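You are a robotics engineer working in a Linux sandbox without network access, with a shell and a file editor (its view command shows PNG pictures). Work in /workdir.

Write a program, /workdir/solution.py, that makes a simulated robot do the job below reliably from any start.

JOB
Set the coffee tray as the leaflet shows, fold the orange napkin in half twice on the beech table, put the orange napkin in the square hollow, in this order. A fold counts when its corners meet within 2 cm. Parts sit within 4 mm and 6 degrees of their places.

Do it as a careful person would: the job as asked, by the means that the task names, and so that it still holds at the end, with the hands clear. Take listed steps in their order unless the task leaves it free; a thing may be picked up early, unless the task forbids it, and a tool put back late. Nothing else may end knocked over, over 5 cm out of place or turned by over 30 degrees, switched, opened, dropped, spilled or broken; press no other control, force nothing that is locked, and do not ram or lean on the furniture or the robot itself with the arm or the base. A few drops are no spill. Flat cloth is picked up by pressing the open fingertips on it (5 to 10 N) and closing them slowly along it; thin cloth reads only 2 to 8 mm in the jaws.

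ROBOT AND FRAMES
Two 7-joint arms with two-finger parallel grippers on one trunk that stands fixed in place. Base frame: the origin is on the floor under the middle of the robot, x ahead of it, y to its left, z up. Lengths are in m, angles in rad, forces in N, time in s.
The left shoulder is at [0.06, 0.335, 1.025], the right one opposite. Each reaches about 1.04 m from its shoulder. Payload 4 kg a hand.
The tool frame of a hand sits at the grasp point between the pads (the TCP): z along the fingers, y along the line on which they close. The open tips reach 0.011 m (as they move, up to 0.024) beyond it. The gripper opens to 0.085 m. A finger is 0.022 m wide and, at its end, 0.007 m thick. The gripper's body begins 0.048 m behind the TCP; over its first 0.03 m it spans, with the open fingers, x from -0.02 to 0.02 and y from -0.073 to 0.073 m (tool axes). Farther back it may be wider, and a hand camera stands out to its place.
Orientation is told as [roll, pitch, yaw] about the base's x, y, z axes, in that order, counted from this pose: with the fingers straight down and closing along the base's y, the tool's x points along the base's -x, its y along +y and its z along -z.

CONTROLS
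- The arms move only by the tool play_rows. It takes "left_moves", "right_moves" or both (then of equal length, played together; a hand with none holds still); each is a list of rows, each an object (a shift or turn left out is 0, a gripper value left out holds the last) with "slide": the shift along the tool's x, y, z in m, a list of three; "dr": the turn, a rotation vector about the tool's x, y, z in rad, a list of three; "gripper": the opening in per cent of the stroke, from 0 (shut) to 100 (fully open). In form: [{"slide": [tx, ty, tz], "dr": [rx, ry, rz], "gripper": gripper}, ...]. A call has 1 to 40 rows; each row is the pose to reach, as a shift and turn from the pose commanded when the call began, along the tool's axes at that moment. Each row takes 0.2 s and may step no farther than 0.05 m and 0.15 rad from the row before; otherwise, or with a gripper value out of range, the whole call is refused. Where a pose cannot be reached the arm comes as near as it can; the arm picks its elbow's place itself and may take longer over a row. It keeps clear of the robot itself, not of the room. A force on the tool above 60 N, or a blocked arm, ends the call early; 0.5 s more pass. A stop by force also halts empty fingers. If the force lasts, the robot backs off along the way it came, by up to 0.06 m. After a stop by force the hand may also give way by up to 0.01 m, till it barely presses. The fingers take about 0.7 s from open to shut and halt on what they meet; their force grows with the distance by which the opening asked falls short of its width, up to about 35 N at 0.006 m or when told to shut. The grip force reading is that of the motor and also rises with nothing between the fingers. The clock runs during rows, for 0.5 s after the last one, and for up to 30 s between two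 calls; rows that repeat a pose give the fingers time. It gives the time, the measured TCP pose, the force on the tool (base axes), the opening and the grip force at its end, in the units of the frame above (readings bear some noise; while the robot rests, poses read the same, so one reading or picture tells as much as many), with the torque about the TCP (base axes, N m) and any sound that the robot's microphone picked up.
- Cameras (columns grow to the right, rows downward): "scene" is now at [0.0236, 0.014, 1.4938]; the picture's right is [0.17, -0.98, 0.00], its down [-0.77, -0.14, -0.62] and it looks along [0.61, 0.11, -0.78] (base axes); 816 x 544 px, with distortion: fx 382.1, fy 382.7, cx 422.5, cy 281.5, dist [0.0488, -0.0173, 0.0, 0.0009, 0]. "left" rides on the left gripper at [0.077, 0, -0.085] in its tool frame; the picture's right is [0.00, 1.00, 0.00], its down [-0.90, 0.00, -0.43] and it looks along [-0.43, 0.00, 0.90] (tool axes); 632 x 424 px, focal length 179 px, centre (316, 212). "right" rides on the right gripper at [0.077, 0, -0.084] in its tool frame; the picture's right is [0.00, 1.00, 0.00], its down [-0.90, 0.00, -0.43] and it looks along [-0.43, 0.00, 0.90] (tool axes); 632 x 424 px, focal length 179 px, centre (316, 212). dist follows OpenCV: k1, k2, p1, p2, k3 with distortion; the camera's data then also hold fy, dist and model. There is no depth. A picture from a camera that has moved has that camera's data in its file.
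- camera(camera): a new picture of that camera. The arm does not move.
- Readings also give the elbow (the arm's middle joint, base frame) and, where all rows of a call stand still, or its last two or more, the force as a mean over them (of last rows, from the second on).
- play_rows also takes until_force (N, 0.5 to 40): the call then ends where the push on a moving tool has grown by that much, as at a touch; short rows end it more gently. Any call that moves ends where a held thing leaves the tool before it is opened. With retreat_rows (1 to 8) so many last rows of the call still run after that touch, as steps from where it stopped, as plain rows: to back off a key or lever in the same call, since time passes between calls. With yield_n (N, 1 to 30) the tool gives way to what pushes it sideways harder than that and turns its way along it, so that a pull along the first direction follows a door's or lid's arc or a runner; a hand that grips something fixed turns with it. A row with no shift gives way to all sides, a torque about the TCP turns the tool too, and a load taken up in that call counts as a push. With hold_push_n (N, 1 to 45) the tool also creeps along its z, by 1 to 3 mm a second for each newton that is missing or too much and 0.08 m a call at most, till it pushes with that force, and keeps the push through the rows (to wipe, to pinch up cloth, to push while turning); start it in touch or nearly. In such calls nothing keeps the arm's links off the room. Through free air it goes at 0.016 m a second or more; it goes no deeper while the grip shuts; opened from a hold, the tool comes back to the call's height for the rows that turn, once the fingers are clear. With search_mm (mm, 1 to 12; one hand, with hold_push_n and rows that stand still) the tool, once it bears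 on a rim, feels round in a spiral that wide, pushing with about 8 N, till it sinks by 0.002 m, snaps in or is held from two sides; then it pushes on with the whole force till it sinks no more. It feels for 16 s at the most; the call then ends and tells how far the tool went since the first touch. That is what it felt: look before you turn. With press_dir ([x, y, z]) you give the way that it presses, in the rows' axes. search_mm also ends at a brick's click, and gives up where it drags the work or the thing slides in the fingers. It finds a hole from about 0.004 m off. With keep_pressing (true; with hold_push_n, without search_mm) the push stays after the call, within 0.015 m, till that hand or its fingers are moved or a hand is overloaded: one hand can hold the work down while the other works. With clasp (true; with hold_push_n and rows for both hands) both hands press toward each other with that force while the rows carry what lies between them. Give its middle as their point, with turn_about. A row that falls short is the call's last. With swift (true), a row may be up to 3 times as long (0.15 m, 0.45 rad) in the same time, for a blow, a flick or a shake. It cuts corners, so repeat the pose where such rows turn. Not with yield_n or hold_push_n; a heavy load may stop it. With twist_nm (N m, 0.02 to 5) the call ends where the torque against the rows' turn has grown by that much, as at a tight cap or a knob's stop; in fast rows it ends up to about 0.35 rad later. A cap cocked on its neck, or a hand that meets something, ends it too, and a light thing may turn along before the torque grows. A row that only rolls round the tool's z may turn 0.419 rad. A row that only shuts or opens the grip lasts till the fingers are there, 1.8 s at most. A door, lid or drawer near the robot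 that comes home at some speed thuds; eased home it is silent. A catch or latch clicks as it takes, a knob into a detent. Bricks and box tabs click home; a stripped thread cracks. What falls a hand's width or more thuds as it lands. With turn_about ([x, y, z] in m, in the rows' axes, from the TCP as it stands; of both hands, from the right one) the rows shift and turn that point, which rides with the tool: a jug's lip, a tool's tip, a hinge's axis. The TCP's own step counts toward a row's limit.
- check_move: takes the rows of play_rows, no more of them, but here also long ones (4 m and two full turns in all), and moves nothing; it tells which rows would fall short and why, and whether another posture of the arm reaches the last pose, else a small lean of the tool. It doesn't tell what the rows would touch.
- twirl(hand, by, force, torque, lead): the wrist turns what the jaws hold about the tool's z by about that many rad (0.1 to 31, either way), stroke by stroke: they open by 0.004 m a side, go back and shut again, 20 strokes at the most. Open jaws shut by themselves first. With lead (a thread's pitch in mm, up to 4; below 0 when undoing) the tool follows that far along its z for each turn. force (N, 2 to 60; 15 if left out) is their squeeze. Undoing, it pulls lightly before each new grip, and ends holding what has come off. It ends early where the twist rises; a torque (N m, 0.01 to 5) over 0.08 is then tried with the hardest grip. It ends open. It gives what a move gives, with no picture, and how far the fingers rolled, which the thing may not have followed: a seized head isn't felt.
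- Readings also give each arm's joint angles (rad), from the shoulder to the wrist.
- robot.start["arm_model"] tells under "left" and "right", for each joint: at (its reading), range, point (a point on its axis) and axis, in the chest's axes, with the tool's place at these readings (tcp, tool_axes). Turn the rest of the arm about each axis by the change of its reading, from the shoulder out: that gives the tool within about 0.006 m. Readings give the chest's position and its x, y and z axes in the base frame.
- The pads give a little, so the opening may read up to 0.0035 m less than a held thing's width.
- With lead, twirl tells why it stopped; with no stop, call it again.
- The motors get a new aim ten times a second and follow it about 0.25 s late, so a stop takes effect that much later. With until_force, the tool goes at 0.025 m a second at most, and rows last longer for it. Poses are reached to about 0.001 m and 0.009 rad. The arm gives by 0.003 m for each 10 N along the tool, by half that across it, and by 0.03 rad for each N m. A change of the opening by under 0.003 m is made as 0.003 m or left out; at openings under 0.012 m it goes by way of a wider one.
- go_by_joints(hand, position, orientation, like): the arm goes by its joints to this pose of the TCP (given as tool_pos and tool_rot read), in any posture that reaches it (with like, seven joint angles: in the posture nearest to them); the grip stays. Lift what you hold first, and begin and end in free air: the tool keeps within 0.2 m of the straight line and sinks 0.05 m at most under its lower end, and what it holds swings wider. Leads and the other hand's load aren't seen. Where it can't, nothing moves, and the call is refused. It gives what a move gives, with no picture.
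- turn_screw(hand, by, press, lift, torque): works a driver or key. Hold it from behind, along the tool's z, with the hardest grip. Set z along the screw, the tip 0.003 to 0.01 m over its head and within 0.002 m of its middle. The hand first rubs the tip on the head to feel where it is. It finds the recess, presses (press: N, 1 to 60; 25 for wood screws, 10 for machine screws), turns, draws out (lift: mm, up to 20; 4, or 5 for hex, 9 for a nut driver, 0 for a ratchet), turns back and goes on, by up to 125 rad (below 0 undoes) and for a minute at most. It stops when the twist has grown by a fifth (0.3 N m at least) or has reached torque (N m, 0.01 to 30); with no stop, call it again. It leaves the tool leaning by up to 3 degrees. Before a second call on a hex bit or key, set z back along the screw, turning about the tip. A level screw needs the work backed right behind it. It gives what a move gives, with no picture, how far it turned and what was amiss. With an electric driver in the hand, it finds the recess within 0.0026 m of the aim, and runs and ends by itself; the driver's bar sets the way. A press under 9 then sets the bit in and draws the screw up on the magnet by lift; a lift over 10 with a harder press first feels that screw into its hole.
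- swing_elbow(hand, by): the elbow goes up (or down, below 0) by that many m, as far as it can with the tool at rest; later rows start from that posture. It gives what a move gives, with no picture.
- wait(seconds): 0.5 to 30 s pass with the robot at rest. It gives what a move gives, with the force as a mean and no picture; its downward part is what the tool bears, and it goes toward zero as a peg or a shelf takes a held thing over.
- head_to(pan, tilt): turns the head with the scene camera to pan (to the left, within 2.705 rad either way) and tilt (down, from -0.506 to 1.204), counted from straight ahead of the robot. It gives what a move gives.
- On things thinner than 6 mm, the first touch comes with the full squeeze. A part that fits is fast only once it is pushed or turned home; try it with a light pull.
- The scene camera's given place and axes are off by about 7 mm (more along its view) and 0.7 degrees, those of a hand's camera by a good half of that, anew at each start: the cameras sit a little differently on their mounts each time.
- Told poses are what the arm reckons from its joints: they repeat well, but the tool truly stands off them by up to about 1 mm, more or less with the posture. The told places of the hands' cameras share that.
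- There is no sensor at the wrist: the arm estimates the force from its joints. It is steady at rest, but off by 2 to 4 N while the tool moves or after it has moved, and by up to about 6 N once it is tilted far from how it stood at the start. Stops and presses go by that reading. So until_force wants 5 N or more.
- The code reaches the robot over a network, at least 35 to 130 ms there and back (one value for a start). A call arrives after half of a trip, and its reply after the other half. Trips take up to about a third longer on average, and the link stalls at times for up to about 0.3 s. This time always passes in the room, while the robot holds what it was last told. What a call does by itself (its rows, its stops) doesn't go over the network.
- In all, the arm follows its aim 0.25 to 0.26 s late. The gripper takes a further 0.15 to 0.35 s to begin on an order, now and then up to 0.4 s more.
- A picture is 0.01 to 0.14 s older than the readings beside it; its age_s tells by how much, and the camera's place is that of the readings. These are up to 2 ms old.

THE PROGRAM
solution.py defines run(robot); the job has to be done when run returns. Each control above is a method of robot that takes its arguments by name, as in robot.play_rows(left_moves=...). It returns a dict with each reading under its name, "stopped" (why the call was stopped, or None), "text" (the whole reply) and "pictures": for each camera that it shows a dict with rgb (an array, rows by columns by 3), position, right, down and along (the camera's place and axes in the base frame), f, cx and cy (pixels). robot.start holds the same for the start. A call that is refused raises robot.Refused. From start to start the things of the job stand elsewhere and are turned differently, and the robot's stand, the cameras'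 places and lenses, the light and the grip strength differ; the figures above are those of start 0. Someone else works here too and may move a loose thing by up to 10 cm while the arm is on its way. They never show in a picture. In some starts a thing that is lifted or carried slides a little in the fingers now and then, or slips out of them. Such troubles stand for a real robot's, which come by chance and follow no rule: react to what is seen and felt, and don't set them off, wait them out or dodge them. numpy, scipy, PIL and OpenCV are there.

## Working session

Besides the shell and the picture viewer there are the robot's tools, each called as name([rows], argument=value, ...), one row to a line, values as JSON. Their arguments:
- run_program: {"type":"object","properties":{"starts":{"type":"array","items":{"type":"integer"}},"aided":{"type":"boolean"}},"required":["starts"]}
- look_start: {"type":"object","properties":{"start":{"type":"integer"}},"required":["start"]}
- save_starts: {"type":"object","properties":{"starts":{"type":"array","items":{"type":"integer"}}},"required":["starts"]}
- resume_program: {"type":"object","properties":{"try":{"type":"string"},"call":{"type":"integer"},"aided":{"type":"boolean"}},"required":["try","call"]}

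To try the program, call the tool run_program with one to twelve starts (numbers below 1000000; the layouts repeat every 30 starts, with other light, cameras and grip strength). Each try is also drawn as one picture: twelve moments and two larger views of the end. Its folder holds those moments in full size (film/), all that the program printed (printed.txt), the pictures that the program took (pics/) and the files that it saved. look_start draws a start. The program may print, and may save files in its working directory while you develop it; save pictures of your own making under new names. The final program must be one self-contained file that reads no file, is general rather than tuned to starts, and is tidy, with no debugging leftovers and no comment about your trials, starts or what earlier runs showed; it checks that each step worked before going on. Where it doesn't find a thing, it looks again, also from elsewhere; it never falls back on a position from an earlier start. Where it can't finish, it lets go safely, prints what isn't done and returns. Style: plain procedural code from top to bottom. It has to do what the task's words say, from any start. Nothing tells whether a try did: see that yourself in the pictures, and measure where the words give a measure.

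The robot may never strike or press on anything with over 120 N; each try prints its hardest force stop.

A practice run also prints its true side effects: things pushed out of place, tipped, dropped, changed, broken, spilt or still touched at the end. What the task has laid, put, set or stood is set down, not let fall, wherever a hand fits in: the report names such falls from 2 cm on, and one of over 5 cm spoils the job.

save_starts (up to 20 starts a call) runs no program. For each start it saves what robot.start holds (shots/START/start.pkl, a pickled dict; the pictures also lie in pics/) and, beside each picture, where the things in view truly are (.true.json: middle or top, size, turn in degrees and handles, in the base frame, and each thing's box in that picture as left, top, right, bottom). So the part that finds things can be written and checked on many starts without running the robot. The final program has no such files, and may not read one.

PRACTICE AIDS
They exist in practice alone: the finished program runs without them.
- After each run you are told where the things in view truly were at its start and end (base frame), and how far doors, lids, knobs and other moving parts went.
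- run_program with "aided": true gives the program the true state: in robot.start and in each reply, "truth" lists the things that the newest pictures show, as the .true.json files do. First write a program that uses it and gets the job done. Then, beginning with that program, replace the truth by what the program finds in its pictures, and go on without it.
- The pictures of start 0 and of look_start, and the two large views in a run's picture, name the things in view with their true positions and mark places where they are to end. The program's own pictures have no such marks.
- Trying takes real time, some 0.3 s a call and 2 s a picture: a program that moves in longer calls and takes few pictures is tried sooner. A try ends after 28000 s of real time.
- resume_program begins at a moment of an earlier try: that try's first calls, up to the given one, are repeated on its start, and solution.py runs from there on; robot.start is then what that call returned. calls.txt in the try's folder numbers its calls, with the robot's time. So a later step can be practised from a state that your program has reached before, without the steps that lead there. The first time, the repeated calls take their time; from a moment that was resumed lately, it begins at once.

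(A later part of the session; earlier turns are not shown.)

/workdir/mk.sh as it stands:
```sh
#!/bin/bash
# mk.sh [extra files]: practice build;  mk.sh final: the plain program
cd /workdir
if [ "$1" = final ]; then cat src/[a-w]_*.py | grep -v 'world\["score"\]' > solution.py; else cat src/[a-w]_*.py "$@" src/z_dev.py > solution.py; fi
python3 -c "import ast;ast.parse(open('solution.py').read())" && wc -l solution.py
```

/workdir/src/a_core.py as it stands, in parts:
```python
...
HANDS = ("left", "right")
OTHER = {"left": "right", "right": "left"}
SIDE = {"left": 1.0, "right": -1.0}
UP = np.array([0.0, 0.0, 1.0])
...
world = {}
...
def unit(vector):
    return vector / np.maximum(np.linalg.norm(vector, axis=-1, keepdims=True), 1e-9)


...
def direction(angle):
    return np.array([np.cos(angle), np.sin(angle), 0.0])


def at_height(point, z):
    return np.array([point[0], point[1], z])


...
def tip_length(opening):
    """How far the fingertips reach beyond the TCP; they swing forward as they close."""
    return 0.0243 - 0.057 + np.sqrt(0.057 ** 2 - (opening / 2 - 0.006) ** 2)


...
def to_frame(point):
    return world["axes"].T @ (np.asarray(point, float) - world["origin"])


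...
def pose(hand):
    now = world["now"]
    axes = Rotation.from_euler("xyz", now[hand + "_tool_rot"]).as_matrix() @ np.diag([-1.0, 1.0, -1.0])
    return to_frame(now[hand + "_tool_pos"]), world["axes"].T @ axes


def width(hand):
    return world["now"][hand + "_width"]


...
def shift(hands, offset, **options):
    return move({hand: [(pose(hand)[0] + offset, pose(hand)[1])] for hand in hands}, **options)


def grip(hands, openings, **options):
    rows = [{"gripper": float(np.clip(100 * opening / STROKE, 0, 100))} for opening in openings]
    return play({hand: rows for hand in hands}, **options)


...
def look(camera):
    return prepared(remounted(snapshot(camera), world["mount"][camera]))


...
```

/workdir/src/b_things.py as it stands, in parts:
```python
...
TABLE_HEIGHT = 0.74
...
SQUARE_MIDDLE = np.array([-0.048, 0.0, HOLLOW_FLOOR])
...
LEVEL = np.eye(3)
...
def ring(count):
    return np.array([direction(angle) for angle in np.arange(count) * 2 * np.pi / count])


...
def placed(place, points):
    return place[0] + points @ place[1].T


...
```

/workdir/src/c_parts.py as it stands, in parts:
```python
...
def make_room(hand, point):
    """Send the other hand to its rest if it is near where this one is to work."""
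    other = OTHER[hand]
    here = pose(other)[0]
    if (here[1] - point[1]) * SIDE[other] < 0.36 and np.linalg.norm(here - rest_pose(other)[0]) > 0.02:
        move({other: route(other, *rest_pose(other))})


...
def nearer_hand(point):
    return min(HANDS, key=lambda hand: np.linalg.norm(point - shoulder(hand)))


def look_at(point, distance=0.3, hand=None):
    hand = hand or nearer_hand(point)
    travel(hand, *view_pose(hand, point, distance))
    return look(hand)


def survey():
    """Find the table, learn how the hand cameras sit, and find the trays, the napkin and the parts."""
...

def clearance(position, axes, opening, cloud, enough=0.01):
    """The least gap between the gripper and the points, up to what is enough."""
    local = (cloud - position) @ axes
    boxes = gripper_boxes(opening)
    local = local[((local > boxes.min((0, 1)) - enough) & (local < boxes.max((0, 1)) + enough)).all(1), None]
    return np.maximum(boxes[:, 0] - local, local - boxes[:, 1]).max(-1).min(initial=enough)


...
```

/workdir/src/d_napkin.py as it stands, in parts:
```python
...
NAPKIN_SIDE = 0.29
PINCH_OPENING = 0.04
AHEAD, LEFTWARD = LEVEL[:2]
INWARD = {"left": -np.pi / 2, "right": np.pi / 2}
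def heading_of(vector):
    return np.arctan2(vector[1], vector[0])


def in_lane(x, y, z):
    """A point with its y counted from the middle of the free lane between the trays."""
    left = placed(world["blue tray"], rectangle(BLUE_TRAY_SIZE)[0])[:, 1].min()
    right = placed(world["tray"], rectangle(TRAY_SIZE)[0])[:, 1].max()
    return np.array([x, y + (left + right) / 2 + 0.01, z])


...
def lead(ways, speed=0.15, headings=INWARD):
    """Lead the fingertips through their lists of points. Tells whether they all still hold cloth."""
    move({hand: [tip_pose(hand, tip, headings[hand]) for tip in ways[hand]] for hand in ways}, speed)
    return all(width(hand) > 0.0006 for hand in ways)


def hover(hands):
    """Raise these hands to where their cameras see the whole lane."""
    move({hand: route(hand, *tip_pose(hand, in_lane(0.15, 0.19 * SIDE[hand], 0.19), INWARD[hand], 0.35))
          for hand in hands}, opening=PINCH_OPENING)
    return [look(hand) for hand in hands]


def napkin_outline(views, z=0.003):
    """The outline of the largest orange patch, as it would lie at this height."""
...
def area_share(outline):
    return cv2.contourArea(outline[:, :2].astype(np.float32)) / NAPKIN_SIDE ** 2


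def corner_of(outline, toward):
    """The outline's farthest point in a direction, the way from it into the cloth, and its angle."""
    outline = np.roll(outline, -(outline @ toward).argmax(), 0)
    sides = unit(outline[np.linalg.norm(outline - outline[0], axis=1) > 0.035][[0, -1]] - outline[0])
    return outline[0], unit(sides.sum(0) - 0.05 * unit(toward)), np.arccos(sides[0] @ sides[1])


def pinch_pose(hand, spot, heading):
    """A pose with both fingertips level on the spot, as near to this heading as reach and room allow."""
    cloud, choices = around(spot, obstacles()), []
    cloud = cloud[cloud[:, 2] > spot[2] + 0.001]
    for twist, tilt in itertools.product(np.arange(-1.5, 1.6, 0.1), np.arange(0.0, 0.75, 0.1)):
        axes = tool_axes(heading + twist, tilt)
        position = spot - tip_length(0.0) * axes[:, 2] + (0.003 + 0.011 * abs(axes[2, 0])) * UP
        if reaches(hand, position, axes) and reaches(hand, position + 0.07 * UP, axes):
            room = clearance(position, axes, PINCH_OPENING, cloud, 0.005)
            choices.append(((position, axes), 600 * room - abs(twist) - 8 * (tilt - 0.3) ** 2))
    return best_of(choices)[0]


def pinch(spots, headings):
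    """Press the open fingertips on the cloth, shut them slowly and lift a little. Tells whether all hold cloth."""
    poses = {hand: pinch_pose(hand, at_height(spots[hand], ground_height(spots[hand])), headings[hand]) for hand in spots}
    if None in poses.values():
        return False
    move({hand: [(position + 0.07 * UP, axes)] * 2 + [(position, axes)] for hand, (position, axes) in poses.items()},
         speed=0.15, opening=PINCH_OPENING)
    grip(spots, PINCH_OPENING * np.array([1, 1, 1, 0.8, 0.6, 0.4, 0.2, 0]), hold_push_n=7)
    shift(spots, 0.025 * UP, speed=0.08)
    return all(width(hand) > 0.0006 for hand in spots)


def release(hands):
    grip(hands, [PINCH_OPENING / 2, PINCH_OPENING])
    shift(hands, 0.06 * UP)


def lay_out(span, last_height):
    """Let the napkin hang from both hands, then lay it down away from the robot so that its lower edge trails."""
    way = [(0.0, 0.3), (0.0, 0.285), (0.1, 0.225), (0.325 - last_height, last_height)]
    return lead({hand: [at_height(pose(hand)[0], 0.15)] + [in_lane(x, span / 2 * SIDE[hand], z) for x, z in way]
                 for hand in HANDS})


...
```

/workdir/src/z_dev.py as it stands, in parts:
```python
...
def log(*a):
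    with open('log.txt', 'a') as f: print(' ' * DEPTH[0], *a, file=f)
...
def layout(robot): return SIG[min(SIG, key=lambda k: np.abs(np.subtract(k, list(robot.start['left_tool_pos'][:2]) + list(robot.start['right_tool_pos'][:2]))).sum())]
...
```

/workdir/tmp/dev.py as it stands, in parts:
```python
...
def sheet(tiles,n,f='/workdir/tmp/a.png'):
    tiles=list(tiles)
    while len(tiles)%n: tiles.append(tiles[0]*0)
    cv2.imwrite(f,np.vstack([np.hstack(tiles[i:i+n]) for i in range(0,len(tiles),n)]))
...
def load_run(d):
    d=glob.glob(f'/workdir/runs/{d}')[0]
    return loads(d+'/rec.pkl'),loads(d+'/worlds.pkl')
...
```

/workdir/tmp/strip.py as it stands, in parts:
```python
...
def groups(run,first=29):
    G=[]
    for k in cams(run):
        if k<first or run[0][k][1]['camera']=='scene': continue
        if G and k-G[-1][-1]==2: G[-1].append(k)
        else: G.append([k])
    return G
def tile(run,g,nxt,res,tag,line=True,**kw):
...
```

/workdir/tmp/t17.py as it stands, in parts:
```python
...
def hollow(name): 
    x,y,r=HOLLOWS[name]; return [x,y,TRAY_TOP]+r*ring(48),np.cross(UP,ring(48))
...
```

View /workdir/tmp/a.jpg

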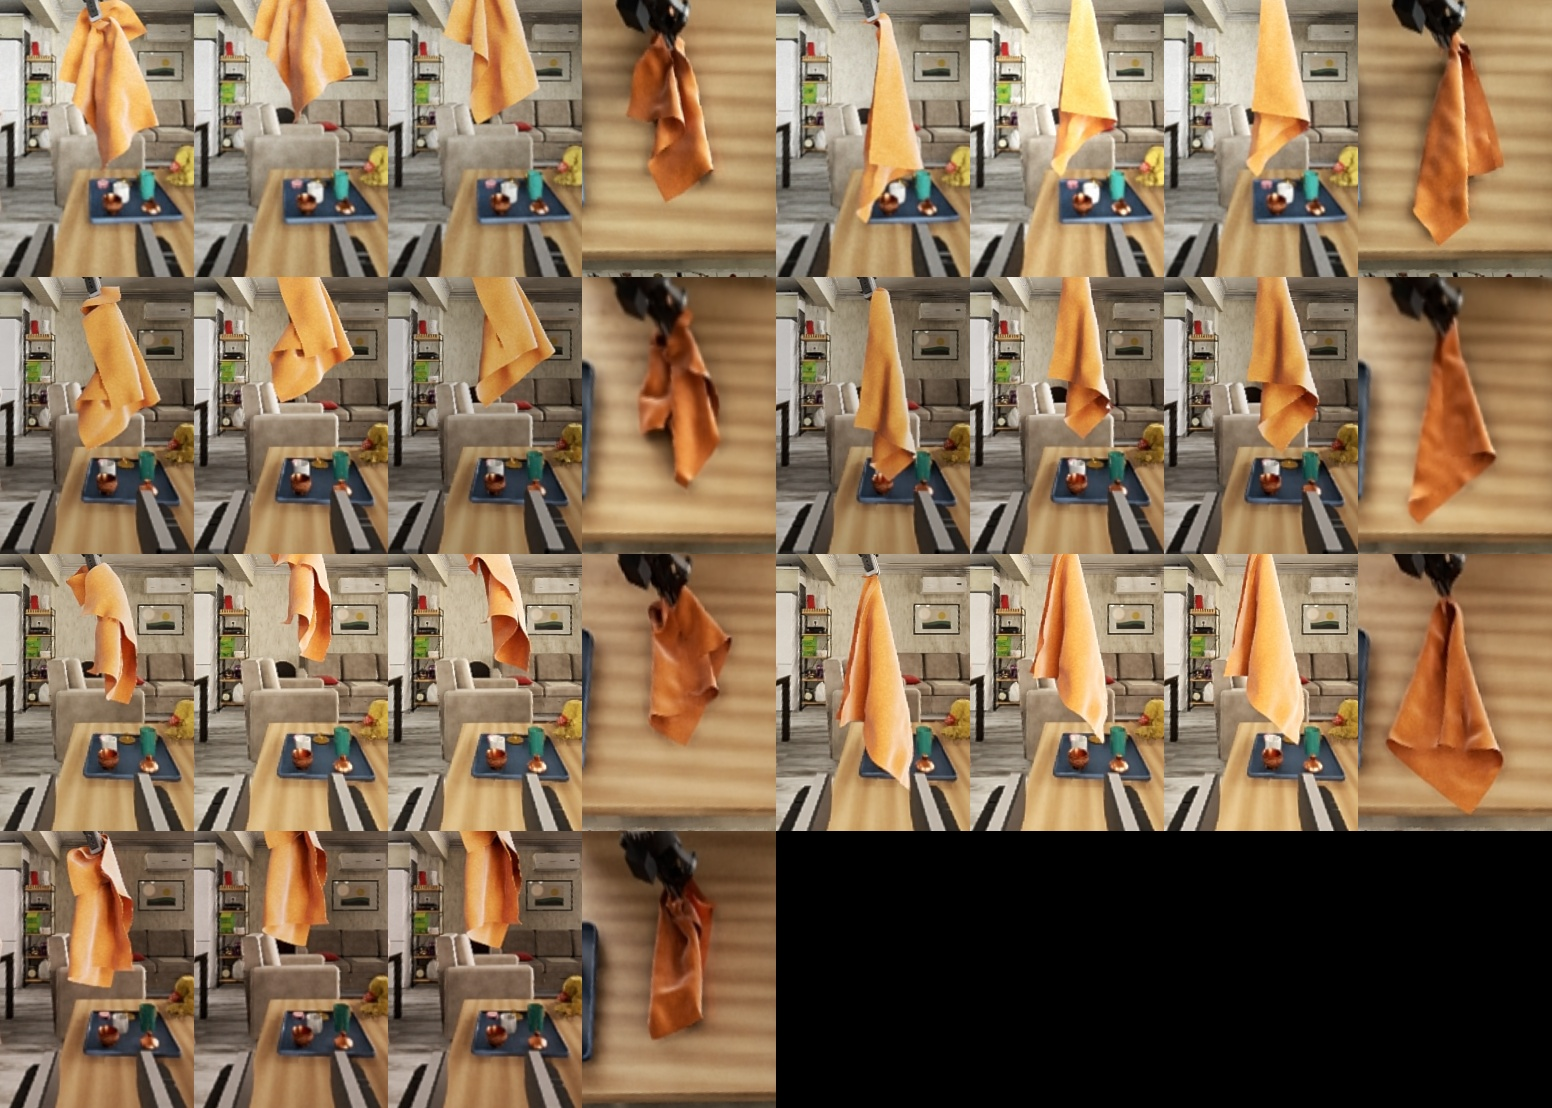

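```bash
cd /workdir && python3 - <<'E'
s=open('src/d_napkin.py').read()
s=s[:s.index('def lay_out(')]+'''def fingertips(hand):
    position, axes = pose(hand)
    return position + tip_length(0.0) * axes[:, 2]


def cloth_between(a, b):
    """About how much cloth lies between two points when it trails from the higher one."""
    return np.linalg.norm((a - b)[:2]) + abs(a[2] - b[2]) / 3


def comb(hands, length):
    """Let the napkin hang, then draw it over the table's edge till its lowest part lies on top. Gives its outline."""
    span = cloth_between(*map(fingertips, hands)) - 0.005 if len(hands) == 2 else 0.1
    height, x = 0.12, length - 0.01

    def way(*stations):
        return {hand: [in_lane(x, span / 2 * SIDE[hand], z) for x, z in stations] for hand in hands}

    shift(hands, 0.08 * UP)
    if lead(way((0.1, 0.2), (0.06, length + 0.04)), 0.2):
        lead(way((-0.07, length + 0.02), (-0.07, height)), 0.2)
        while x < 0.42 and lead(way((min(x, 0.33), height + max(x - 0.33, 0.0)))):
            outline = napkin_outline([look(hand) for hand in hands])
            if outline[:, 0].min() > 0.03:
                return outline
            x += 0.055 - max(outline[:, 0].min(), 0.0)


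def lay_down(hands):
    """Lower what the hands hold of the napkin, away from its trailing edge, and let go."""
    ends = {hand: fingertips(hand) for hand in hands}
    lead({hand: [np.array([min(x + 0.4 * z, 0.34), np.clip(y, -0.125, 0.16), 0.012])] for hand, (x, y, z) in ends.items()})
    release(hands)


def pinch_tip(hand, beside=0.0):
    """Pinch the tip of the cloth that points at the robot, or its edge so far beside the tip."""
    for inset in (0.018, 0.025, 0.035):
        outline = napkin_outline(hover([hand]))
        tip = outline[outline[:, 0].argmin()]
        near = outline[np.linalg.norm(outline - tip, axis=1) <= beside]
        spot = near[np.abs(near[:, 1] - tip[1]).argmax()]
        spot = spot + inset * way_in(outline, spot)
        spot[0] = max(spot[0], 0.04)
        if np.linalg.norm((spot - fingertips(OTHER[hand]))[:2]) < 0.17:
            break
        if pinch({hand: spot}, {hand: INWARD[hand] * 0.7}):
            return True
        release([hand])
    return False


def way_in(outline, point):
    """The direction from a point of the outline into the cloth."""
    contour = outline[:, :2].astype(np.float32)
    return unit(sum(way * (cv2.pointPolygonTest(contour, (point + 0.025 * way)[:2], False) > 0) for way in ring(36)))


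def spread():
    """Open the napkin out. What hangs lowest is always a corner, and it lies open at the front after combing.

    Hung by its edge, the napkin gives a first corner; hung by that edge and corner, it gives the next one.
    """
    first = nearer_hand(in_lane(0.2, 0.0, 0.0))
    make_room(first, in_lane(0.2, 0.0, 0.0))
    for attempt in range(5):
        outline = comb([first], 0.34 if attempt else 0.24) if pinch_tip(first, 0.085) else None
        if attempt and outline is not None and cloth_between(outline[outline[:, 0].argmin()], fingertips(first)) > 0.29:
            break
        lay_down([first])
    if not pinch_tip(OTHER[first]) or comb(HANDS, 0.23) is None:
        return False
    lead({hand: [at_height(fingertips(hand) + 0.035 * AHEAD, 0.06)] for hand in HANDS})
    lay_down([first])
    return pinch_tip(first) and comb(HANDS, 0.27) is not None


def corners_of(outline):
    """The corners of an oblong outline (near right, far right, far left, near left), and how blunt each is."""
    angle = np.radians((cv2.minAreaRect(outline[:, :2].astype(np.float32))[2] + 45) % 90 - 45)
    corners = []
    for quarter in (-2, -1, 0, 1):
        sides = np.array([direction(angle + (quarter + step) * np.pi / 2) for step in (0, 1)])
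        tip = outline[(outline @ sides.sum(0)).argmax()]
        corners.append((outline[np.linalg.norm(outline - tip, axis=1) < 0.03] @ sides.T).max(0) @ sides)
    return np.array(corners), cKDTree(outline).query(corners)[0]


def near_corners(outline):
    """The two corners toward the robot, if they lie flat with a whole edge between them."""
    (right, _, _, left), blunt = corners_of(outline)
    world["score"] = np.linalg.norm(left - right), blunt, area_share(outline)
    if abs(np.linalg.norm(left - right) - NAPKIN_SIDE + 0.005) < 0.02 and blunt[[0, 3]].max() < 0.009:
        return {"left": left, "right": right}


def along_edge(corners, depth, inset):
    """For each hand: a point so far from the near edge and from its side, and the heading along that edge."""
    across = unit(corners["left"] - corners["right"])
    return ({hand: corners[hand] + depth * np.cross(across, UP) - inset * SIDE[hand] * across for hand in HANDS},
            {hand: heading_of(-SIDE[hand] * across) for hand in HANDS})


def fold_once(corners):
    """Lift the napkin by its near corners, lay half of it down and bring them back onto the other two."""
    if not pinch(*along_edge(corners, V["depth"], V["inset"]), V["op1"]):
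        return False
    for _ in range(2):
        outline = comb(HANDS, 0.265)
        corners = outline is not None and near_corners(outline)
        if corners:
            inset = (np.linalg.norm(corners["left"] - corners["right"]) - cloth_between(*map(fingertips, HANDS))) / 2
            stations = [(along_edge(corners, depth, inset), z) for depth, z in ((0.19, 0.08), (0.1, 0.04), (0.01, 0.018), (0.01, 0.007))]
            return lead({hand: [spots[hand] + z * UP for (spots, _), z in stations] for hand in HANDS}, 0.08,
                        stations[0][0][1])
    return False


def fold_again(outline):
    """Take both layers at the middle of the right edge over to the left edge."""
    corners = corners_of(outline)[0]
    right, left = corners[:2].mean(0), corners[2:].mean(0)
    along = unit(left - right)
    hand = nearer_hand(corners.mean(0))
    headings = {hand: heading_of(along) - np.pi / 2}
    make_room(hand, corners.mean(0))
    if not pinch({hand: right + V["depth2"] * along}, headings, V["op2"]):
        return False
    way = [right + 0.07 * along + 0.06 * UP, (left + right) / 2 + 0.075 * UP,
           left - 0.08 * along + 0.05 * UP, left - 0.03 * along + 0.022 * UP, left - 0.03 * along + 0.012 * UP]
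    if not lead({hand: way}, 0.08, headings):
        return False
    grip([hand], [PINCH_OPENING / 2, PINCH_OPENING])
    shift([hand], 0.06 * along, speed=0.06)
    return True


def put_napkin(outline):
    """Take the napkin by its folded right edge and draw it over the rim into the square hollow."""
    corners = corners_of(outline)[0]
    right, left = corners[:2].mean(0), corners[2:].mean(0)
    along, hand = unit(right - left), "right"
    make_room(hand, left)
    if not pinch({hand: right - V["depth3"] * along}, {hand: heading_of(along) + np.pi / 2}, V["op3"]):
        return False
    end = np.linalg.norm(right - left) / 2 - 0.025
    way = placed(world["tray"], SQUARE_MIDDLE + [[0, 0.15, 0.035], [0, 0, 0.035], [0, -end, 0.025], [0, -end, 0.008]])
    return lead({hand: way}, 0.08, {hand: heading_of(world["tray"][1][:, 0])})
'''
a=s.index('def corner_of(');b=s.index('def pinch_pose(');s=s[:a]+s[b:]
s=s.replace("def pinch_pose(hand, spot, heading):","def pinch_pose(hand, spot, heading, opening):").replace("clearance(position, axes, PINCH_OPENING, cloud","clearance(position, axes, opening, cloud")
s=s.replace("def pinch(spots, headings):","def pinch(spots, headings, opening=PINCH_OPENING):").replace("headings[hand]) for hand in spots}","headings[hand], opening) for hand in spots}").replace("speed=0.15, opening=PINCH_OPENING)","speed=0.15, opening=opening)").replace("grip(spots, PINCH_OPENING *","grip(spots, opening *")
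open('src/d_napkin.py','w').write(s)
E
cat > src/x7.py <<'E'


TRACE = 'spread pinch pinch_tip comb near_corners fold_once fold_again put_napkin'.split()
V = {}
def true_corners(): return np.array([to_frame(c) for c in TRUTH['orange napkin']['own_corners']]) * 1000
def result(tag, *extra):
    c = true_corners()[world.get('order', [0, 1, 2, 3])]
    log('RESULT', tag, c[0].round().astype(int).tolist(), *[(a - b).round().astype(int).tolist() for a, b in ((c[1], c[0]), (c[2], c[3]), (c[3], c[0]))], *extra)
def cycle():
    world.pop('order', None)
    for n in range(4):
        outline = napkin_outline(hover(HANDS))
        corners = near_corners(outline)
        if corners and area_share(outline) > 0.7: break
        if n == 3: log('RESULT spread failed'); return
        spread(); lay_down([h for h in HANDS if width(h) < 0.015] or ['left'])
    log('RESULT spread', n)
    c = true_corners(); near = np.argsort(c[:, 0]); tr, tl = sorted(near[:2], key=lambda i: c[i, 1]); br, bl = sorted(near[2:], key=lambda i: c[i, 1])
    world['order'] = [bl, tl, tr, br]
    ok = fold_once(corners)
    if not ok: lay_down(HANDS); log('RESULT fold1 failed'); return
    release(HANDS); outline = napkin_outline(hover(HANDS)); result('fold1', V['depth'], V['inset'], V['op1'])
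    ok = fold_again(outline); release(HANDS); outline = napkin_outline(hover(HANDS)); result('fold2', ok, V['depth2'], V['op2'])
    if not ok: return
    ok = put_napkin(outline); w = width('right'); release(['right']); outline = napkin_outline([look_at(placed(world['tray'], SQUARE_MIDDLE), 0.25)], 0.015); result('put', ok, w, V['depth3'], V['op3'])
    return outline
def run(robot):
    world.clear()
    world.update(robot=robot, now=robot.start, axes=LEVEL, origin=TABLE_HEIGHT * UP, set={}, heap=np.zeros((0, 3)))
    survey(); world['heap'] = np.zeros((0, 3)); k = layout(robot)
    for rep in range(2):
        V['depth'], V['inset'], V['op1'] = [(0.012, 0.024, 0.04), (0.018, 0.024, 0.03), (0.022, 0.024, 0.036), (0.008, 0.024, 0.036)][(k + rep) % 4]
        V['depth2'], V['op2'] = [(0.014, 0.04), (0.01, 0.05), (0.022, 0.04)][(k + rep) % 3]
        V['depth3'], V['op3'] = [(0.012, 0.05), (0.018, 0.06)][(k // 4 + rep) % 2]
        outline = cycle()
        if rep == 0 and outline is not None and outline[:, 1].mean() < -0.15:
            c = corners_of(outline)[0]
            if not pinch({'right': c[3] * 0.7 + c[1] * 0.3}, {'right': 0.5}): return
            lead({'right': [at_height(fingertips('right'), 0.3), np.array([0.13, 0, 0.3]), np.array([0.15, 0, 0.02])]}); release(['right'])
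E
./mk.sh src/x7.py
```

```text
1512 solution.py
```

run_program(starts=[0,1,2,4,5,6,7,8,10,11], aided=true)

```text
start 0: the program ran to its end; ended at 940 s after 518 calls; force stops 0; side effects: none; picture: runs/015_start0/film.png
truly, at the start (base frame, m): copper cup holder middle [0.625, 0.381, 0.763], turned -91.0 degrees; porcelain cup middle [0.626, 0.466, 0.765], turned -91.0 degrees; copper dome middle [0.735, 0.38, 0.763], turned -91.0 degrees; teal tumbler middle [0.746, 0.463, 0.781], turned -91.0 degrees; brass sweet dish middle [0.762, 0.544, 0.761], turned -91.0 degrees; pink sweet middle [0.612, 0.547, 0.752], turned -91.0 degrees; brass dish lid middle [0.687, 0.545, 0.76], turned -91.0 degrees; orange napkin middle [0.672, 0.165, 0.762], its own corners [[0.668, 0.162, 0.74], [0.771, 0.199, 0.741], [0.711, 0.127, 0.783], [0.548, 0.16, 0.741]], 22% lying open; beech table top [0.88, 0.13, 0.74], turned -90.0 degrees; square hollow top [0.632, -0.17, 0.748], turned -90.0 degrees; blue cup tray middle [0.686, 0.46, 0.747], turned -91.0 degrees; walnut coffee tray middle [0.68, -0.17, 0.748], turned -90.0 degrees
truly, at the end (base frame, m): copper cup holder middle [0.625, 0.381, 0.763], turned -91.0 degrees; porcelain cup middle [0.626, 0.466, 0.765], turned -91.0 degrees; copper dome middle [0.735, 0.38, 0.763], turned -91.0 degrees; teal tumbler middle [0.746, 0.463, 0.781], turned -91.0 degrees; brass sweet dish middle [0.762, 0.544, 0.761], turned -91.0 degrees; pink sweet middle [0.612, 0.547, 0.752], turned -91.0 degrees; brass dish lid middle [0.687, 0.545, 0.76], turned -91.0 degrees; orange napkin middle [0.789, 0.17, 0.75], its own corners [[0.765, 0.025, 0.754], [0.783, 0.113, 0.756], [0.838, 0.351, 0.764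], [0.782, 0.118, 0.742]], 25% lying open; beech table top [0.88, 0.13, 0.74], turned -90.0 degrees; square hollow top [0.632, -0.17, 0.748], turned -90.0 degrees; walnut coffee tray middle [0.68, -0.17, 0.748], turned -90.0 degrees; blue cup tray middle [0.686, 0.46, 0.747], turned -91.0 degrees
real 3539 clock 939.9

start 1: the program ran to its end; ended at 593 s after 353 calls; force stops 0; side effects: none; picture: runs/015_start1/film.png
truly, at the start (base frame, m): copper cup holder middle [0.619, 0.381, 0.763], turned -87.0 degrees; porcelain cup middle [0.65, 0.452, 0.765], turned 81.0 degrees; copper dome middle [0.729, 0.387, 0.763], turned -87.0 degrees; teal tumbler middle [0.734, 0.47, 0.781], turned -87.0 degrees; brass sweet dish middle [0.745, 0.553, 0.761], turned -87.0 degrees; pink sweet middle [0.596, 0.545, 0.752], turned -87.0 degrees; brass dish lid middle [0.67, 0.549, 0.76], turned -87.0 degrees; orange napkin middle [0.709, 0.152, 0.763], its own corners [[0.713, 0.152, 0.74], [0.816, 0.185, 0.743], [0.745, 0.146, 0.79], [0.585, 0.168, 0.741]], 19% lying open; beech table top [0.88, 0.13, 0.74], turned -90.0 degrees; square hollow top [0.632, -0.17, 0.748], turned -90.0 degrees; blue cup tray middle [0.675, 0.464, 0.747], turned -87.0 degrees
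truly, at the end (base frame, m): copper cup holder middle [0.619, 0.381, 0.763], turned -87.0 degrees; porcelain cup middle [0.65, 0.452, 0.765], turned 81.0 degrees; copper dome middle [0.729, 0.387, 0.763], turned -87.0 degrees; teal tumbler middle [0.734, 0.47, 0.781], turned -87.0 degrees; brass sweet dish middle [0.745, 0.553, 0.761], turned -87.0 degrees; pink sweet middle [0.596, 0.545, 0.752], turned -87.0 degrees; brass dish lid middle [0.67, 0.549, 0.76], turned -87.0 degrees; orange napkin middle [0.683, 0.15, 0.743], its own corners [[0.543, 0.012, 0.741], [0.563, 0.298, 0.753], [0.744, 0.26, 0.743], [0.774, 0.017, 0.751]], 80% lying open; beech table top [0.88, 0.13, 0.74], turned -90.0 degrees; square hollow top [0.632, -0.17, 0.748], turned -90.0 degrees; walnut coffee tray middle [0.68, -0.17, 0.748], turned -90.0 degrees; blue cup tray middle [0.675, 0.464, 0.747], turned -87.0 degrees
real 2043 clock 593.1

start 2: the program ran to its end; ended at 1036 s after 612 calls; force stops 0; side effects: none; picture: runs/015_start2/film.png
truly, at the start (base frame, m): copper cup holder middle [0.606, 0.363, 0.763], turned -94.0 degrees; porcelain cup middle [0.612, 0.448, 0.765], turned -94.0 degrees; copper dome middle [0.716, 0.355, 0.763], turned -94.0 degrees; teal tumbler middle [0.732, 0.438, 0.781], turned -94.0 degrees; brass sweet dish middle [0.752, 0.518, 0.761], turned -94.0 degrees; pink sweet middle [0.603, 0.529, 0.752], turned -94.0 degrees; brass dish lid middle [0.678, 0.524, 0.76], turned -94.0 degrees; orange napkin middle [0.673, 0.07, 0.759], its own corners [[0.665, 0.058, 0.741], [0.778, 0.088, 0.742], [0.651, 0.011, 0.741], [0.572, 0.044, 0.741]], 20% lying open; beech table top [0.88, 0.13, 0.74], turned -90.0 degrees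; square hollow top [0.632, -0.17, 0.748], turned -90.0 degrees; blue cup tray middle [0.672, 0.439, 0.747], turned -94.0 degrees; walnut coffee tray middle [0.68, -0.17, 0.748], turned -90.0 degrees
truly, at the end (base frame, m): copper cup holder middle [0.606, 0.363, 0.763], turned -94.0 degrees; porcelain cup middle [0.612, 0.448, 0.765], turned -94.0 degrees; copper dome middle [0.716, 0.355, 0.763], turned -94.0 degrees; teal tumbler middle [0.732, 0.438, 0.781], turned -94.0 degrees; brass sweet dish middle [0.752, 0.518, 0.761], turned -94.0 degrees; pink sweet middle [0.603, 0.529, 0.752], turned -94.0 degrees; brass dish lid middle [0.678, 0.524, 0.76], turned -94.0 degrees; orange napkin middle [0.735, 0.134, 0.748], its own corners [[0.765, 0.31, 0.753], [0.635, 0.11, 0.764], [0.76, -0.003, 0.765], [0.642, 0.158, 0.75]], 35% lying open; beech table top [0.88, 0.13, 0.74], turned -90.0 degrees; square hollow top [0.632, -0.17, 0.748], turned -90.0 degrees; walnut coffee tray middle [0.68, -0.17, 0.748], turned -90.0 degrees; blue cup tray middle [0.672, 0.439, 0.747], turned -94.0 degrees
real 3820 clock 1035.6

start 4: the program ran to its end; ended at 722 s after 414 calls; force stops 0; side effects: none; picture: runs/015_start4/film.png
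truly, at the start (base frame, m): copper cup holder middle [0.61, 0.37, 0.763], turned -94.0 degrees; porcelain cup middle [0.616, 0.454, 0.765], turned -94.0 degrees; copper dome middle [0.719, 0.361, 0.763], turned -94.0 degrees; teal tumbler middle [0.736, 0.443, 0.781], turned -94.0 degrees; brass sweet dish middle [0.757, 0.524, 0.761], turned -94.0 degrees; pink sweet middle [0.607, 0.535, 0.752], turned -94.0 degrees; brass dish lid middle [0.682, 0.53, 0.76], turned -94.0 degrees; orange napkin middle [0.689, 0.12, 0.765], its own corners [[0.672, 0.11, 0.741], [0.773, 0.122, 0.741], [0.703, 0.062, 0.779], [0.556, 0.132, 0.741]], 22% lying open; beech table top [0.88, 0.13, 0.74], turned -90.0 degrees; square hollow top [0.632, -0.17, 0.748], turned -90.0 degrees; walnut coffee tray middle [0.68, -0.17, 0.748], turned -90.0 degrees; blue cup tray middle [0.675, 0.445, 0.747], turned -94.0 degrees
truly, at the end (base frame, m): copper cup holder middle [0.609, 0.366, 0.763], turned -94.0 degrees; porcelain cup middle [0.615, 0.451, 0.765], turned -94.0 degrees; copper dome middle [0.719, 0.359, 0.763], turned -94.0 degrees; teal tumbler middle [0.735, 0.441, 0.781], turned -94.0 degrees; brass sweet dish middle [0.755, 0.522, 0.761], turned -94.0 degrees; pink sweet middle [0.605, 0.532, 0.752], turned -94.0 degrees; brass dish lid middle [0.68, 0.527, 0.76], turned -94.0 degrees; orange napkin middle [0.684, 0.133, 0.743], its own corners [[0.766, -0.006, 0.747], [0.55, -0.005, 0.752], [0.548, 0.275, 0.746], [0.762, 0.27, 0.744]], 85% lying open; beech table top [0.88, 0.13, 0.74], turned -90.0 degrees; square hollow top [0.632, -0.17, 0.748], turned -90.0 degrees; walnut coffee tray middle [0.68, -0.17, 0.748], turned -90.0 degrees; blue cup tray middle [0.674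, 0.442, 0.747], turned -94.0 degrees; coffee leaflet middle [1.108, 0.084, 0.873], turned -100.0 degrees; yellow t-shirt middle [0.934, 0.634, 0.775], its own corners (two of the hem, then the upper outer ends) [[0.955, 0.545, 0.754], [0.969, 0.629, 0.742], [1.006, 0.705, 0.741], [0.844, 0.595, 0.744]], the middle of its top edge [0.893, 0.72, 0.744], 22% lying open
real 2503 clock 722.3

start 5: the program ran to its end; ended at 666 s after 376 calls; force stops 0; side effects: none; picture: runs/015_start5/film.png
truly, at the start (base frame, m): copper cup holder middle [0.606, 0.367, 0.763], turned -93.0 degrees; porcelain cup middle [0.646, 0.443, 0.765], turned -58.0 degrees; copper dome middle [0.716, 0.361, 0.763], turned -93.0 degrees; teal tumbler middle [0.73, 0.443, 0.781], turned -93.0 degrees; brass sweet dish middle [0.75, 0.524, 0.761], turned -93.0 degrees; pink sweet middle [0.6, 0.533, 0.752], turned -93.0 degrees; brass dish lid middle [0.675, 0.529, 0.76], turned -93.0 degrees; orange napkin middle [0.613, 0.083, 0.762], its own corners [[0.616, 0.078, 0.74], [0.743, 0.103, 0.742], [0.649, 0.043, 0.778], [0.495, 0.087, 0.741]], 25% lying open; beech table top [0.88, 0.13, 0.74], turned -90.0 degrees; square hollow top [0.632, -0.17, 0.748], turned -90.0 degrees; walnut coffee tray middle [0.68, -0.17, 0.748], turned -90.0 degrees
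truly, at the end (base frame, m): copper cup holder middle [0.605, 0.377, 0.763], turned -90.0 degrees; porcelain cup middle [0.646, 0.444, 0.765], turned -58.0 degrees; copper dome middle [0.716, 0.362, 0.763], turned -93.0 degrees; teal tumbler middle [0.73, 0.444, 0.781], turned -93.0 degrees; brass sweet dish middle [0.75, 0.525, 0.761], turned -93.0 degrees; pink sweet middle [0.6, 0.533, 0.752], turned -93.0 degrees; brass dish lid middle [0.675, 0.529, 0.76], turned -93.0 degrees; orange napkin middle [0.624, -0.179, 0.754], its own corners [[0.542, -0.135, 0.75], [0.546, -0.131, 0.749], [0.547, -0.12, 0.761], [0.565, -0.117, 0.771]], 24% lying open; beech table top [0.88, 0.13, 0.74], turned -90.0 degrees; square hollow top [0.632, -0.17, 0.748], turned -90.0 degrees; walnut coffee tray middle [0.68, -0.17, 0.748], turned -90.0 degrees; blue cup tray middle [0.67, 0.444, 0.747], turned -93.0 degrees
real 2327 clock 665.9

start 6: the program ran to its end; ended at 1182 s after 627 calls; force stops 0; side effects: none; picture: runs/015_start6/film.png
truly, at the start (base frame, m): copper cup holder middle [0.639, 0.362, 0.763], turned -92.0 degrees; porcelain cup middle [0.662, 0.438, 0.765], turned -56.0 degrees; copper dome middle [0.749, 0.359, 0.763], turned -92.0 degrees; teal tumbler middle [0.762, 0.441, 0.781], turned -92.0 degrees; brass sweet dish middle [0.78, 0.523, 0.761], turned -92.0 degrees; pink sweet middle [0.63, 0.527, 0.752], turned -92.0 degrees; brass dish lid middle [0.705, 0.525, 0.76], turned -92.0 degrees; orange napkin middle [0.595, 0.098, 0.76], its own corners [[0.584, 0.107, 0.741], [0.687, 0.12, 0.741], [0.599, 0.036, 0.75], [0.479, 0.089, 0.741]], 21% lying open; beech table top [0.88, 0.13, 0.74], turned -90.0 degrees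; square hollow top [0.632, -0.17, 0.748], turned -90.0 degrees; blue cup tray middle [0.702, 0.44, 0.747], turned -92.0 degrees; walnut coffee tray middle [0.68, -0.17, 0.748], turned -90.0 degrees
truly, at the end (base frame, m): copper cup holder middle [0.643, 0.368, 0.763], turned -99.0 degrees; porcelain cup middle [0.662, 0.438, 0.765], turned -56.0 degrees; copper dome middle [0.749, 0.359, 0.763], turned -92.0 degrees; teal tumbler middle [0.762, 0.441, 0.781], turned -92.0 degrees; brass sweet dish middle [0.78, 0.523, 0.761], turned -92.0 degrees; pink sweet middle [0.63, 0.527, 0.752], turned -92.0 degrees; brass dish lid middle [0.705, 0.525, 0.76], turned -92.0 degrees; orange napkin middle [0.682, 0.121, 0.743], its own corners [[0.803, 0.266, 0.757], [0.79, 0.001, 0.773], [0.554, -0.025, 0.757], [0.547, 0.25, 0.741]], 88% lying open; beech table top [0.88, 0.13, 0.74], turned -90.0 degrees; square hollow top [0.632, -0.17, 0.748], turned -90.0 degrees; walnut coffee tray middle [0.68, -0.17, 0.748], turned -90.0 degrees; blue cup tray middle [0.702, 0.44, 0.747], turned -92.0 degrees; coffee leaflet middle [1.114, 0.097, 0.873], turned -82.0 degrees; yellow t-shirt middle [0.935, 0.634, 0.775], its own corners (two of the hem, then the upper outer ends) [[0.956, 0.544, 0.754], [0.969, 0.629, 0.742], [1.007, 0.704, 0.741], [0.845, 0.595, 0.744]], the middle of its top edge [0.894, 0.72, 0.744], 22% lying open
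real 4078 clock 1182.0

start 7: the program ran to its end; ended at 756 s after 424 calls; force stops 0; side effects: none; picture: runs/015_start7/film.png
truly, at the start (base frame, m): copper cup holder middle [0.61, 0.37, 0.763], turned -90.0 degrees; porcelain cup middle [0.61, 0.455, 0.765], turned -90.0 degrees; copper dome middle [0.72, 0.37, 0.763], turned -90.0 degrees; teal tumbler middle [0.73, 0.453, 0.781], turned -90.0 degrees; brass sweet dish middle [0.745, 0.535, 0.761], turned -90.0 degrees; pink sweet middle [0.595, 0.535, 0.752], turned -90.0 degrees; brass dish lid middle [0.67, 0.535, 0.76], turned -90.0 degrees; orange napkin middle [0.709, 0.18, 0.758], its own corners [[0.696, 0.166, 0.741], [0.8, 0.211, 0.741], [0.681, 0.135, 0.741], [0.594, 0.153, 0.742]], 20% lying open; beech table top [0.88, 0.13, 0.74], turned -90.0 degrees; square hollow top [0.632, -0.17, 0.748], turned -90.0 degrees; blue cup tray middle [0.67, 0.45, 0.747], turned -90.0 degrees
truly, at the end (base frame, m): copper cup holder middle [0.61, 0.393, 0.763], turned -87.0 degrees; porcelain cup middle [0.61, 0.456, 0.765], turned -90.0 degrees; copper dome middle [0.72, 0.37, 0.763], turned -90.0 degrees; teal tumbler middle [0.73, 0.453, 0.781], turned -90.0 degrees; brass sweet dish middle [0.745, 0.535, 0.761], turned -90.0 degrees; pink sweet middle [0.595, 0.536, 0.752], turned -90.0 degrees; brass dish lid middle [0.67, 0.535, 0.76], turned -90.0 degrees; orange napkin middle [0.687, 0.154, 0.742], its own corners [[0.571, 0.315, 0.744], [0.537, 0.032, 0.741], [0.772, 0.0, 0.754], [0.774, 0.269, 0.742]], 83% lying open; beech table top [0.88, 0.13, 0.74], turned -90.0 degrees; square hollow top [0.632, -0.17, 0.748], turned -90.0 degrees; walnut coffee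 tray middle [0.68, -0.17, 0.748], turned -90.0 degrees; blue cup tray middle [0.67, 0.451, 0.747], turned -90.0 degrees; coffee leaflet middle [1.068, 0.073, 0.873], turned -90.0 degrees; yellow t-shirt middle [0.935, 0.634, 0.775], its own corners (two of the hem, then the upper outer ends) [[0.956, 0.544, 0.754], [0.969, 0.629, 0.742], [1.007, 0.704, 0.741], [0.845, 0.595, 0.744]], the middle of its top edge [0.894, 0.72, 0.744], 22% lying open
real 2615 clock 756.3

start 8: the program ran to its end; ended at 805 s after 480 calls; force stops 0; side effects: none; picture: runs/015_start8/film.png
truly, at the start (base frame, m): copper cup holder middle [0.619, 0.417, 0.763], turned -87.0 degrees; porcelain cup middle [0.605, 0.492, 0.765], turned -158.0 degrees; copper dome middle [0.729, 0.424, 0.763], turned -87.0 degrees; teal tumbler middle [0.734, 0.507, 0.781], turned -87.0 degrees; brass sweet dish middle [0.744, 0.59, 0.761], turned -87.0 degrees; pink sweet middle [0.594, 0.581, 0.752], turned -87.0 degrees; brass dish lid middle [0.669, 0.585, 0.76], turned -87.0 degrees; orange napkin middle [0.651, 0.198, 0.761], its own corners [[0.647, 0.206, 0.741], [0.753, 0.229, 0.744], [0.66, 0.16, 0.765], [0.519, 0.181, 0.741]], 22% lying open; beech table top [0.88, 0.18, 0.74], turned -90.0 degrees; square hollow top [0.632, -0.12, 0.748], turned -90.0 degrees; walnut coffee tray middle [0.68, -0.12, 0.748], turned -90.0 degrees; blue cup tray middle [0.674, 0.501, 0.747], turned -87.0 degrees
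truly, at the end (base frame, m): copper cup holder middle [0.619, 0.417, 0.763], turned -87.0 degrees; porcelain cup middle [0.605, 0.492, 0.765], turned -158.0 degrees; copper dome middle [0.729, 0.424, 0.763], turned -87.0 degrees; teal tumbler middle [0.734, 0.507, 0.781], turned -87.0 degrees; brass sweet dish middle [0.744, 0.59, 0.761], turned -87.0 degrees; pink sweet middle [0.594, 0.581, 0.752], turned -87.0 degrees; brass dish lid middle [0.669, 0.585, 0.76], turned -87.0 degrees; orange napkin middle [0.769, 0.173, 0.748], its own corners [[0.639, 0.132, 0.752], [0.787, 0.073, 0.759], [0.672, 0.189, 0.75], [0.767, 0.357, 0.741]], 46% lying open; beech table top [0.88, 0.18, 0.74], turned -90.0 degrees; square hollow top [0.632, -0.12, 0.748], turned -90.0 degrees; walnut coffee tray middle [0.68, -0.12, 0.748], turned -90.0 degrees; blue cup tray middle [0.674, 0.501, 0.747], turned -87.0 degrees
real 3167 clock 804.8

start 10: the program ran to its end; ended at 1118 s after 634 calls; force stops 0; side effects: none; picture: runs/015_start10/film.png
truly, at the start (base frame, m): copper cup holder middle [0.615, 0.469, 0.763], turned -152.0 degrees; porcelain cup middle [0.631, 0.56, 0.765], turned -89.0 degrees; copper dome middle [0.743, 0.478, 0.763], turned -89.0 degrees; teal tumbler middle [0.751, 0.561, 0.781], turned -89.0 degrees; brass sweet dish middle [0.764, 0.644, 0.761], turned -89.0 degrees; pink sweet middle [0.614, 0.64, 0.752], turned -89.0 degrees; brass dish lid middle [0.689, 0.642, 0.76], turned -89.0 degrees; orange napkin middle [0.628, 0.19, 0.758], its own corners [[0.615, 0.189, 0.741], [0.704, 0.242, 0.741], [0.628, 0.129, 0.76], [0.492, 0.183, 0.741]], 21% lying open; beech table top [0.88, 0.23, 0.74], turned -90.0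 degrees; square hollow top [0.632, -0.07, 0.748], turned -90.0 degrees; blue cup tray middle [0.691, 0.557, 0.747], turned -89.0 degrees
truly, at the end (base frame, m): copper cup holder middle [0.616, 0.499, 0.763], turned -157.0 degrees; porcelain cup middle [0.641, 0.588, 0.765], turned -94.0 degrees; copper dome middle [0.744, 0.495, 0.763], turned -94.0 degrees; teal tumbler middle [0.76, 0.577, 0.781], turned -94.0 degrees; brass sweet dish middle [0.781, 0.658, 0.761], turned -94.0 degrees; pink sweet middle [0.631, 0.669, 0.752], turned -94.0 degrees; brass dish lid middle [0.706, 0.664, 0.76], turned -94.0 degrees; orange napkin middle [0.738, 0.232, 0.747], its own corners [[0.777, 0.402, 0.745], [0.65, 0.227, 0.743], [0.743, 0.085, 0.741], [0.72, 0.144, 0.742]], 34% lying open; beech table top [0.88, 0.23, 0.74], turned -90.0 degrees; square hollow top [0.632, -0.07, 0.748], turned -90.0 degrees; walnut coffee tray middle [0.68, -0.07, 0.748], turned -90.0 degrees; blue cup tray middle [0.7, 0.579, 0.747], turned -94.0 degrees
real 3900 clock 1117.6

start 11: the program ran to its end; ended at 1002 s after 535 calls; force stops 0; side effects: none; picture: runs/015_start11/film.png
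truly, at the start (base frame, m): copper cup holder middle [0.624, 0.426, 0.763], turned -84.0 degrees; porcelain cup middle [0.605, 0.503, 0.765], turned 169.0 degrees; copper dome middle [0.734, 0.437, 0.763], turned -84.0 degrees; teal tumbler middle [0.735, 0.521, 0.781], turned -84.0 degrees; brass sweet dish middle [0.742, 0.604, 0.761], turned -84.0 degrees; pink sweet middle [0.593, 0.589, 0.752], turned -84.0 degrees; brass dish lid middle [0.667, 0.597, 0.76], turned -84.0 degrees; orange napkin middle [0.65, 0.217, 0.763], its own corners [[0.647, 0.205, 0.74], [0.752, 0.246, 0.741], [0.638, 0.166, 0.741], [0.511, 0.201, 0.741]], 23% lying open; beech table top [0.88, 0.18, 0.74], turned -90.0 degrees; square hollow top [0.632, -0.12, 0.748], turned -90.0 degrees; blue cup tray middle [0.676, 0.512, 0.747], turned -84.0 degrees
truly, at the end (base frame, m): copper cup holder middle [0.625, 0.425, 0.763], turned -84.0 degrees; porcelain cup middle [0.605, 0.502, 0.765], turned 169.0 degrees; copper dome middle [0.734, 0.437, 0.763], turned -84.0 degrees; teal tumbler middle [0.735, 0.52, 0.781], turned -84.0 degrees; brass sweet dish middle [0.742, 0.604, 0.761], turned -84.0 degrees; pink sweet middle [0.592, 0.588, 0.752], turned -84.0 degrees; brass dish lid middle [0.667, 0.596, 0.76], turned -84.0 degrees; orange napkin middle [0.626, -0.141, 0.756], its own corners [[0.558, -0.092, 0.754], [0.557, -0.077, 0.762], [0.562, -0.076, 0.767], [0.556, -0.09, 0.755]], 23% lying open; beech table top [0.88, 0.18, 0.74], turned -90.0 degrees; square hollow top [0.632, -0.12, 0.748], turned -90.0 degrees; walnut coffee tray middle [0.68, -0.12, 0.748], turned -90.0 degrees; blue cup tray middle [0.676, 0.511, 0.747], turned -84.0 degrees
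real 3475 clock 1002.1
```

```bash
cd /workdir; grep RESULT runs/015_start*/log.txt | sed 's/runs.015_start//; s/.log.txt: RESULT//' | cut -c1-150; grep -c "stopped\|left the tool\|thud" runs/015_start*/log.txt | tr '\n' ' '; cat > tmp/strip2.py <<'E'
exec(open('/workdir/tmp/strip.py').read().split("if __name__")[0])
n=int(sys.argv[2]); res=0.42*n/1700; T=[]
for s in sys.argv[3:]:
    s,*sel=s.split(':'); run=load_run(f'{sys.argv[1]}_start{s}'); G=groups(run)
    for i,g in enumerate(G):
        nxt=G[i+1][0] if i+1<len(G) else len(run[0])
        if sel and not int(sel[0])<=g[0]<=int(sel[-1]): continue
        if any('hold_push_n' in run[0][k][1] for k in range(g[-1],nxt)): T.append(tile(run,g,nxt,res,s,False,x0=-0.01,x1=0.39,y0=-0.19,y1=0.23))
sheet(T,n,'/workdir/tmp/a.jpg')
E
python3 tmp/strip2.py 015 9 0:0:330 2:0:300
```

```text
0 spread 2
0 fold1 [76, 143, 1] [-8, -9, 2] [16, 12, 18] [-25, -290, 5] 0.012 0.024 0.04
0 fold2 [73, 129, 1] [-13, -4, 0] [16, 19, -4] [-9, 7, 4] True 0.014 0.04
0 put [87, -251, 9] [-13, -13, 0] [21, 28, -2] [-15, -8, 2] True 0.0032 0.012 0.05
0 spread failed
1 spread 1
1 fold1 failed
1 spread failed
10 spread 3
10 fold1 [54, 161, 3] [4, -22, -1] [-3, 5, 13] [1, -289, -2] 0.022 0.024 0.036
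10 fold2 [54, 162, 2] [14, -19, 0] [-37, -3, 6] [9, 11, 3] True 0.01 0.05
10 put [102, -234, 9] [11, -29, 1] [-23, 19, 6] [-3, -14, 2] True 0.0024 0.012 0.05
10 spread failed
11 spread 3
11 fold1 [51, 140, 1] [7, -23, 4] [10, 13, 22] [2, -294, 2] 0.008 0.024 0.036
11 fold2 [48, 126, 1] [5, -13, 1] [-14, 10, -13] [18, 14, 13] True 0.022 0.04
11 put [81, -251, 9] [5, -20, 1] [-10, 16, -10] [18, 7, 10] True 0.0032 0.012 0.05
11 spread 1
11 fold1 [48, 135, 13] [18, 9, -6] [-4, 21, 0] [9, -283, -12] 0.012 0.024 0.04
11 fold2 [46, 127, 8] [7, 5, -4] [-13, -1, -17] [10, 22, 19] True 0.014 0.04
11 put [78, -274, 15] [2, -2, -1] [-5, -1, -5] [6, 14, 12] True 0.0036 0.018 0.06
2 spread 3
2 fold1 failed
2 spread failed
4 spread 2
4 fold1 [59, 136, 1] [17, -4, 5] [7, 2, 4] [-7, -290, 0] 0.012 0.024 0.04
4 fold2 [53, 119, 1] [7, 7, 0] [-6, -5, -1] [5, 40, 10] True 0.01 0.05
4 put [103, -256, 8] [2, -2, 2] [1, 5, -2] [-3, 20, 11] True 0.0032 0.018 0.06
4 spread 2
4 fold1 failed
5 spread failed
5 spread 1
5 fold1 [67, 152, 9] [-3, -1, 0] [35, 38, -9] [-28, -282, 4] 0.022 0.024 0.036
5 fold2 [62, 139, 1] [-6, 3, 0] [6, -13, -4] [12, 25, 25] True 0.014 0.04
5 put [69, -262, 9] [-4, -4, 1] [18, 3, 10] [1, 11, 12] True 0.0044 0.012 0.05
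6 spread 2
6 fold1 [70, 155, 1] [11, -6, 7] [23, -4, 1] [-32, -285, 0] 0.022 0.024 0.036
6 fold2 [61, 146, 1] [0, -10, 6] [6, -8, -13] [7, 29, 29] True 0.014 0.04
6 put [86, -245, 9] [-6, -20, 3] [-2, -1, -5] [-6, -6, 20] True 0.0104 0.018 0.06
6 spread 3
6 fold1 failed
7 spread 2
7 fold1 [57, 166, 5] [19, -5, -3] [-2, 11, 0] [-8, -293, -4] 0.008 0.024 0.036
7 fold2 [58, 159, 4] [18, -6, -2] [41, 212, 23] [-27, -212, -2] True 0.01 0.05
7 put [75, -241, 13] [2, -2, 1] [-6, 177, 9] [13, -175, -4] True 0.0032 0.018 0.06
7 spread 1
7 fold1 failed
8 spread 2
8 fold1 failed
8 spread failed
runs/015_start0/log.txt:0 runs/015_start1/log.txt:0 runs/015_start10/log.txt:2 runs/015_start11/log.txt:0 runs/015_start2/log.txt:0 runs/015_start4/log.txt:0 runs/015_start5/log.txt:0 runs/015_start6/log.txt:6 runs/015_start7/log.txt:0 runs/015_start8/log.txt:0 
```

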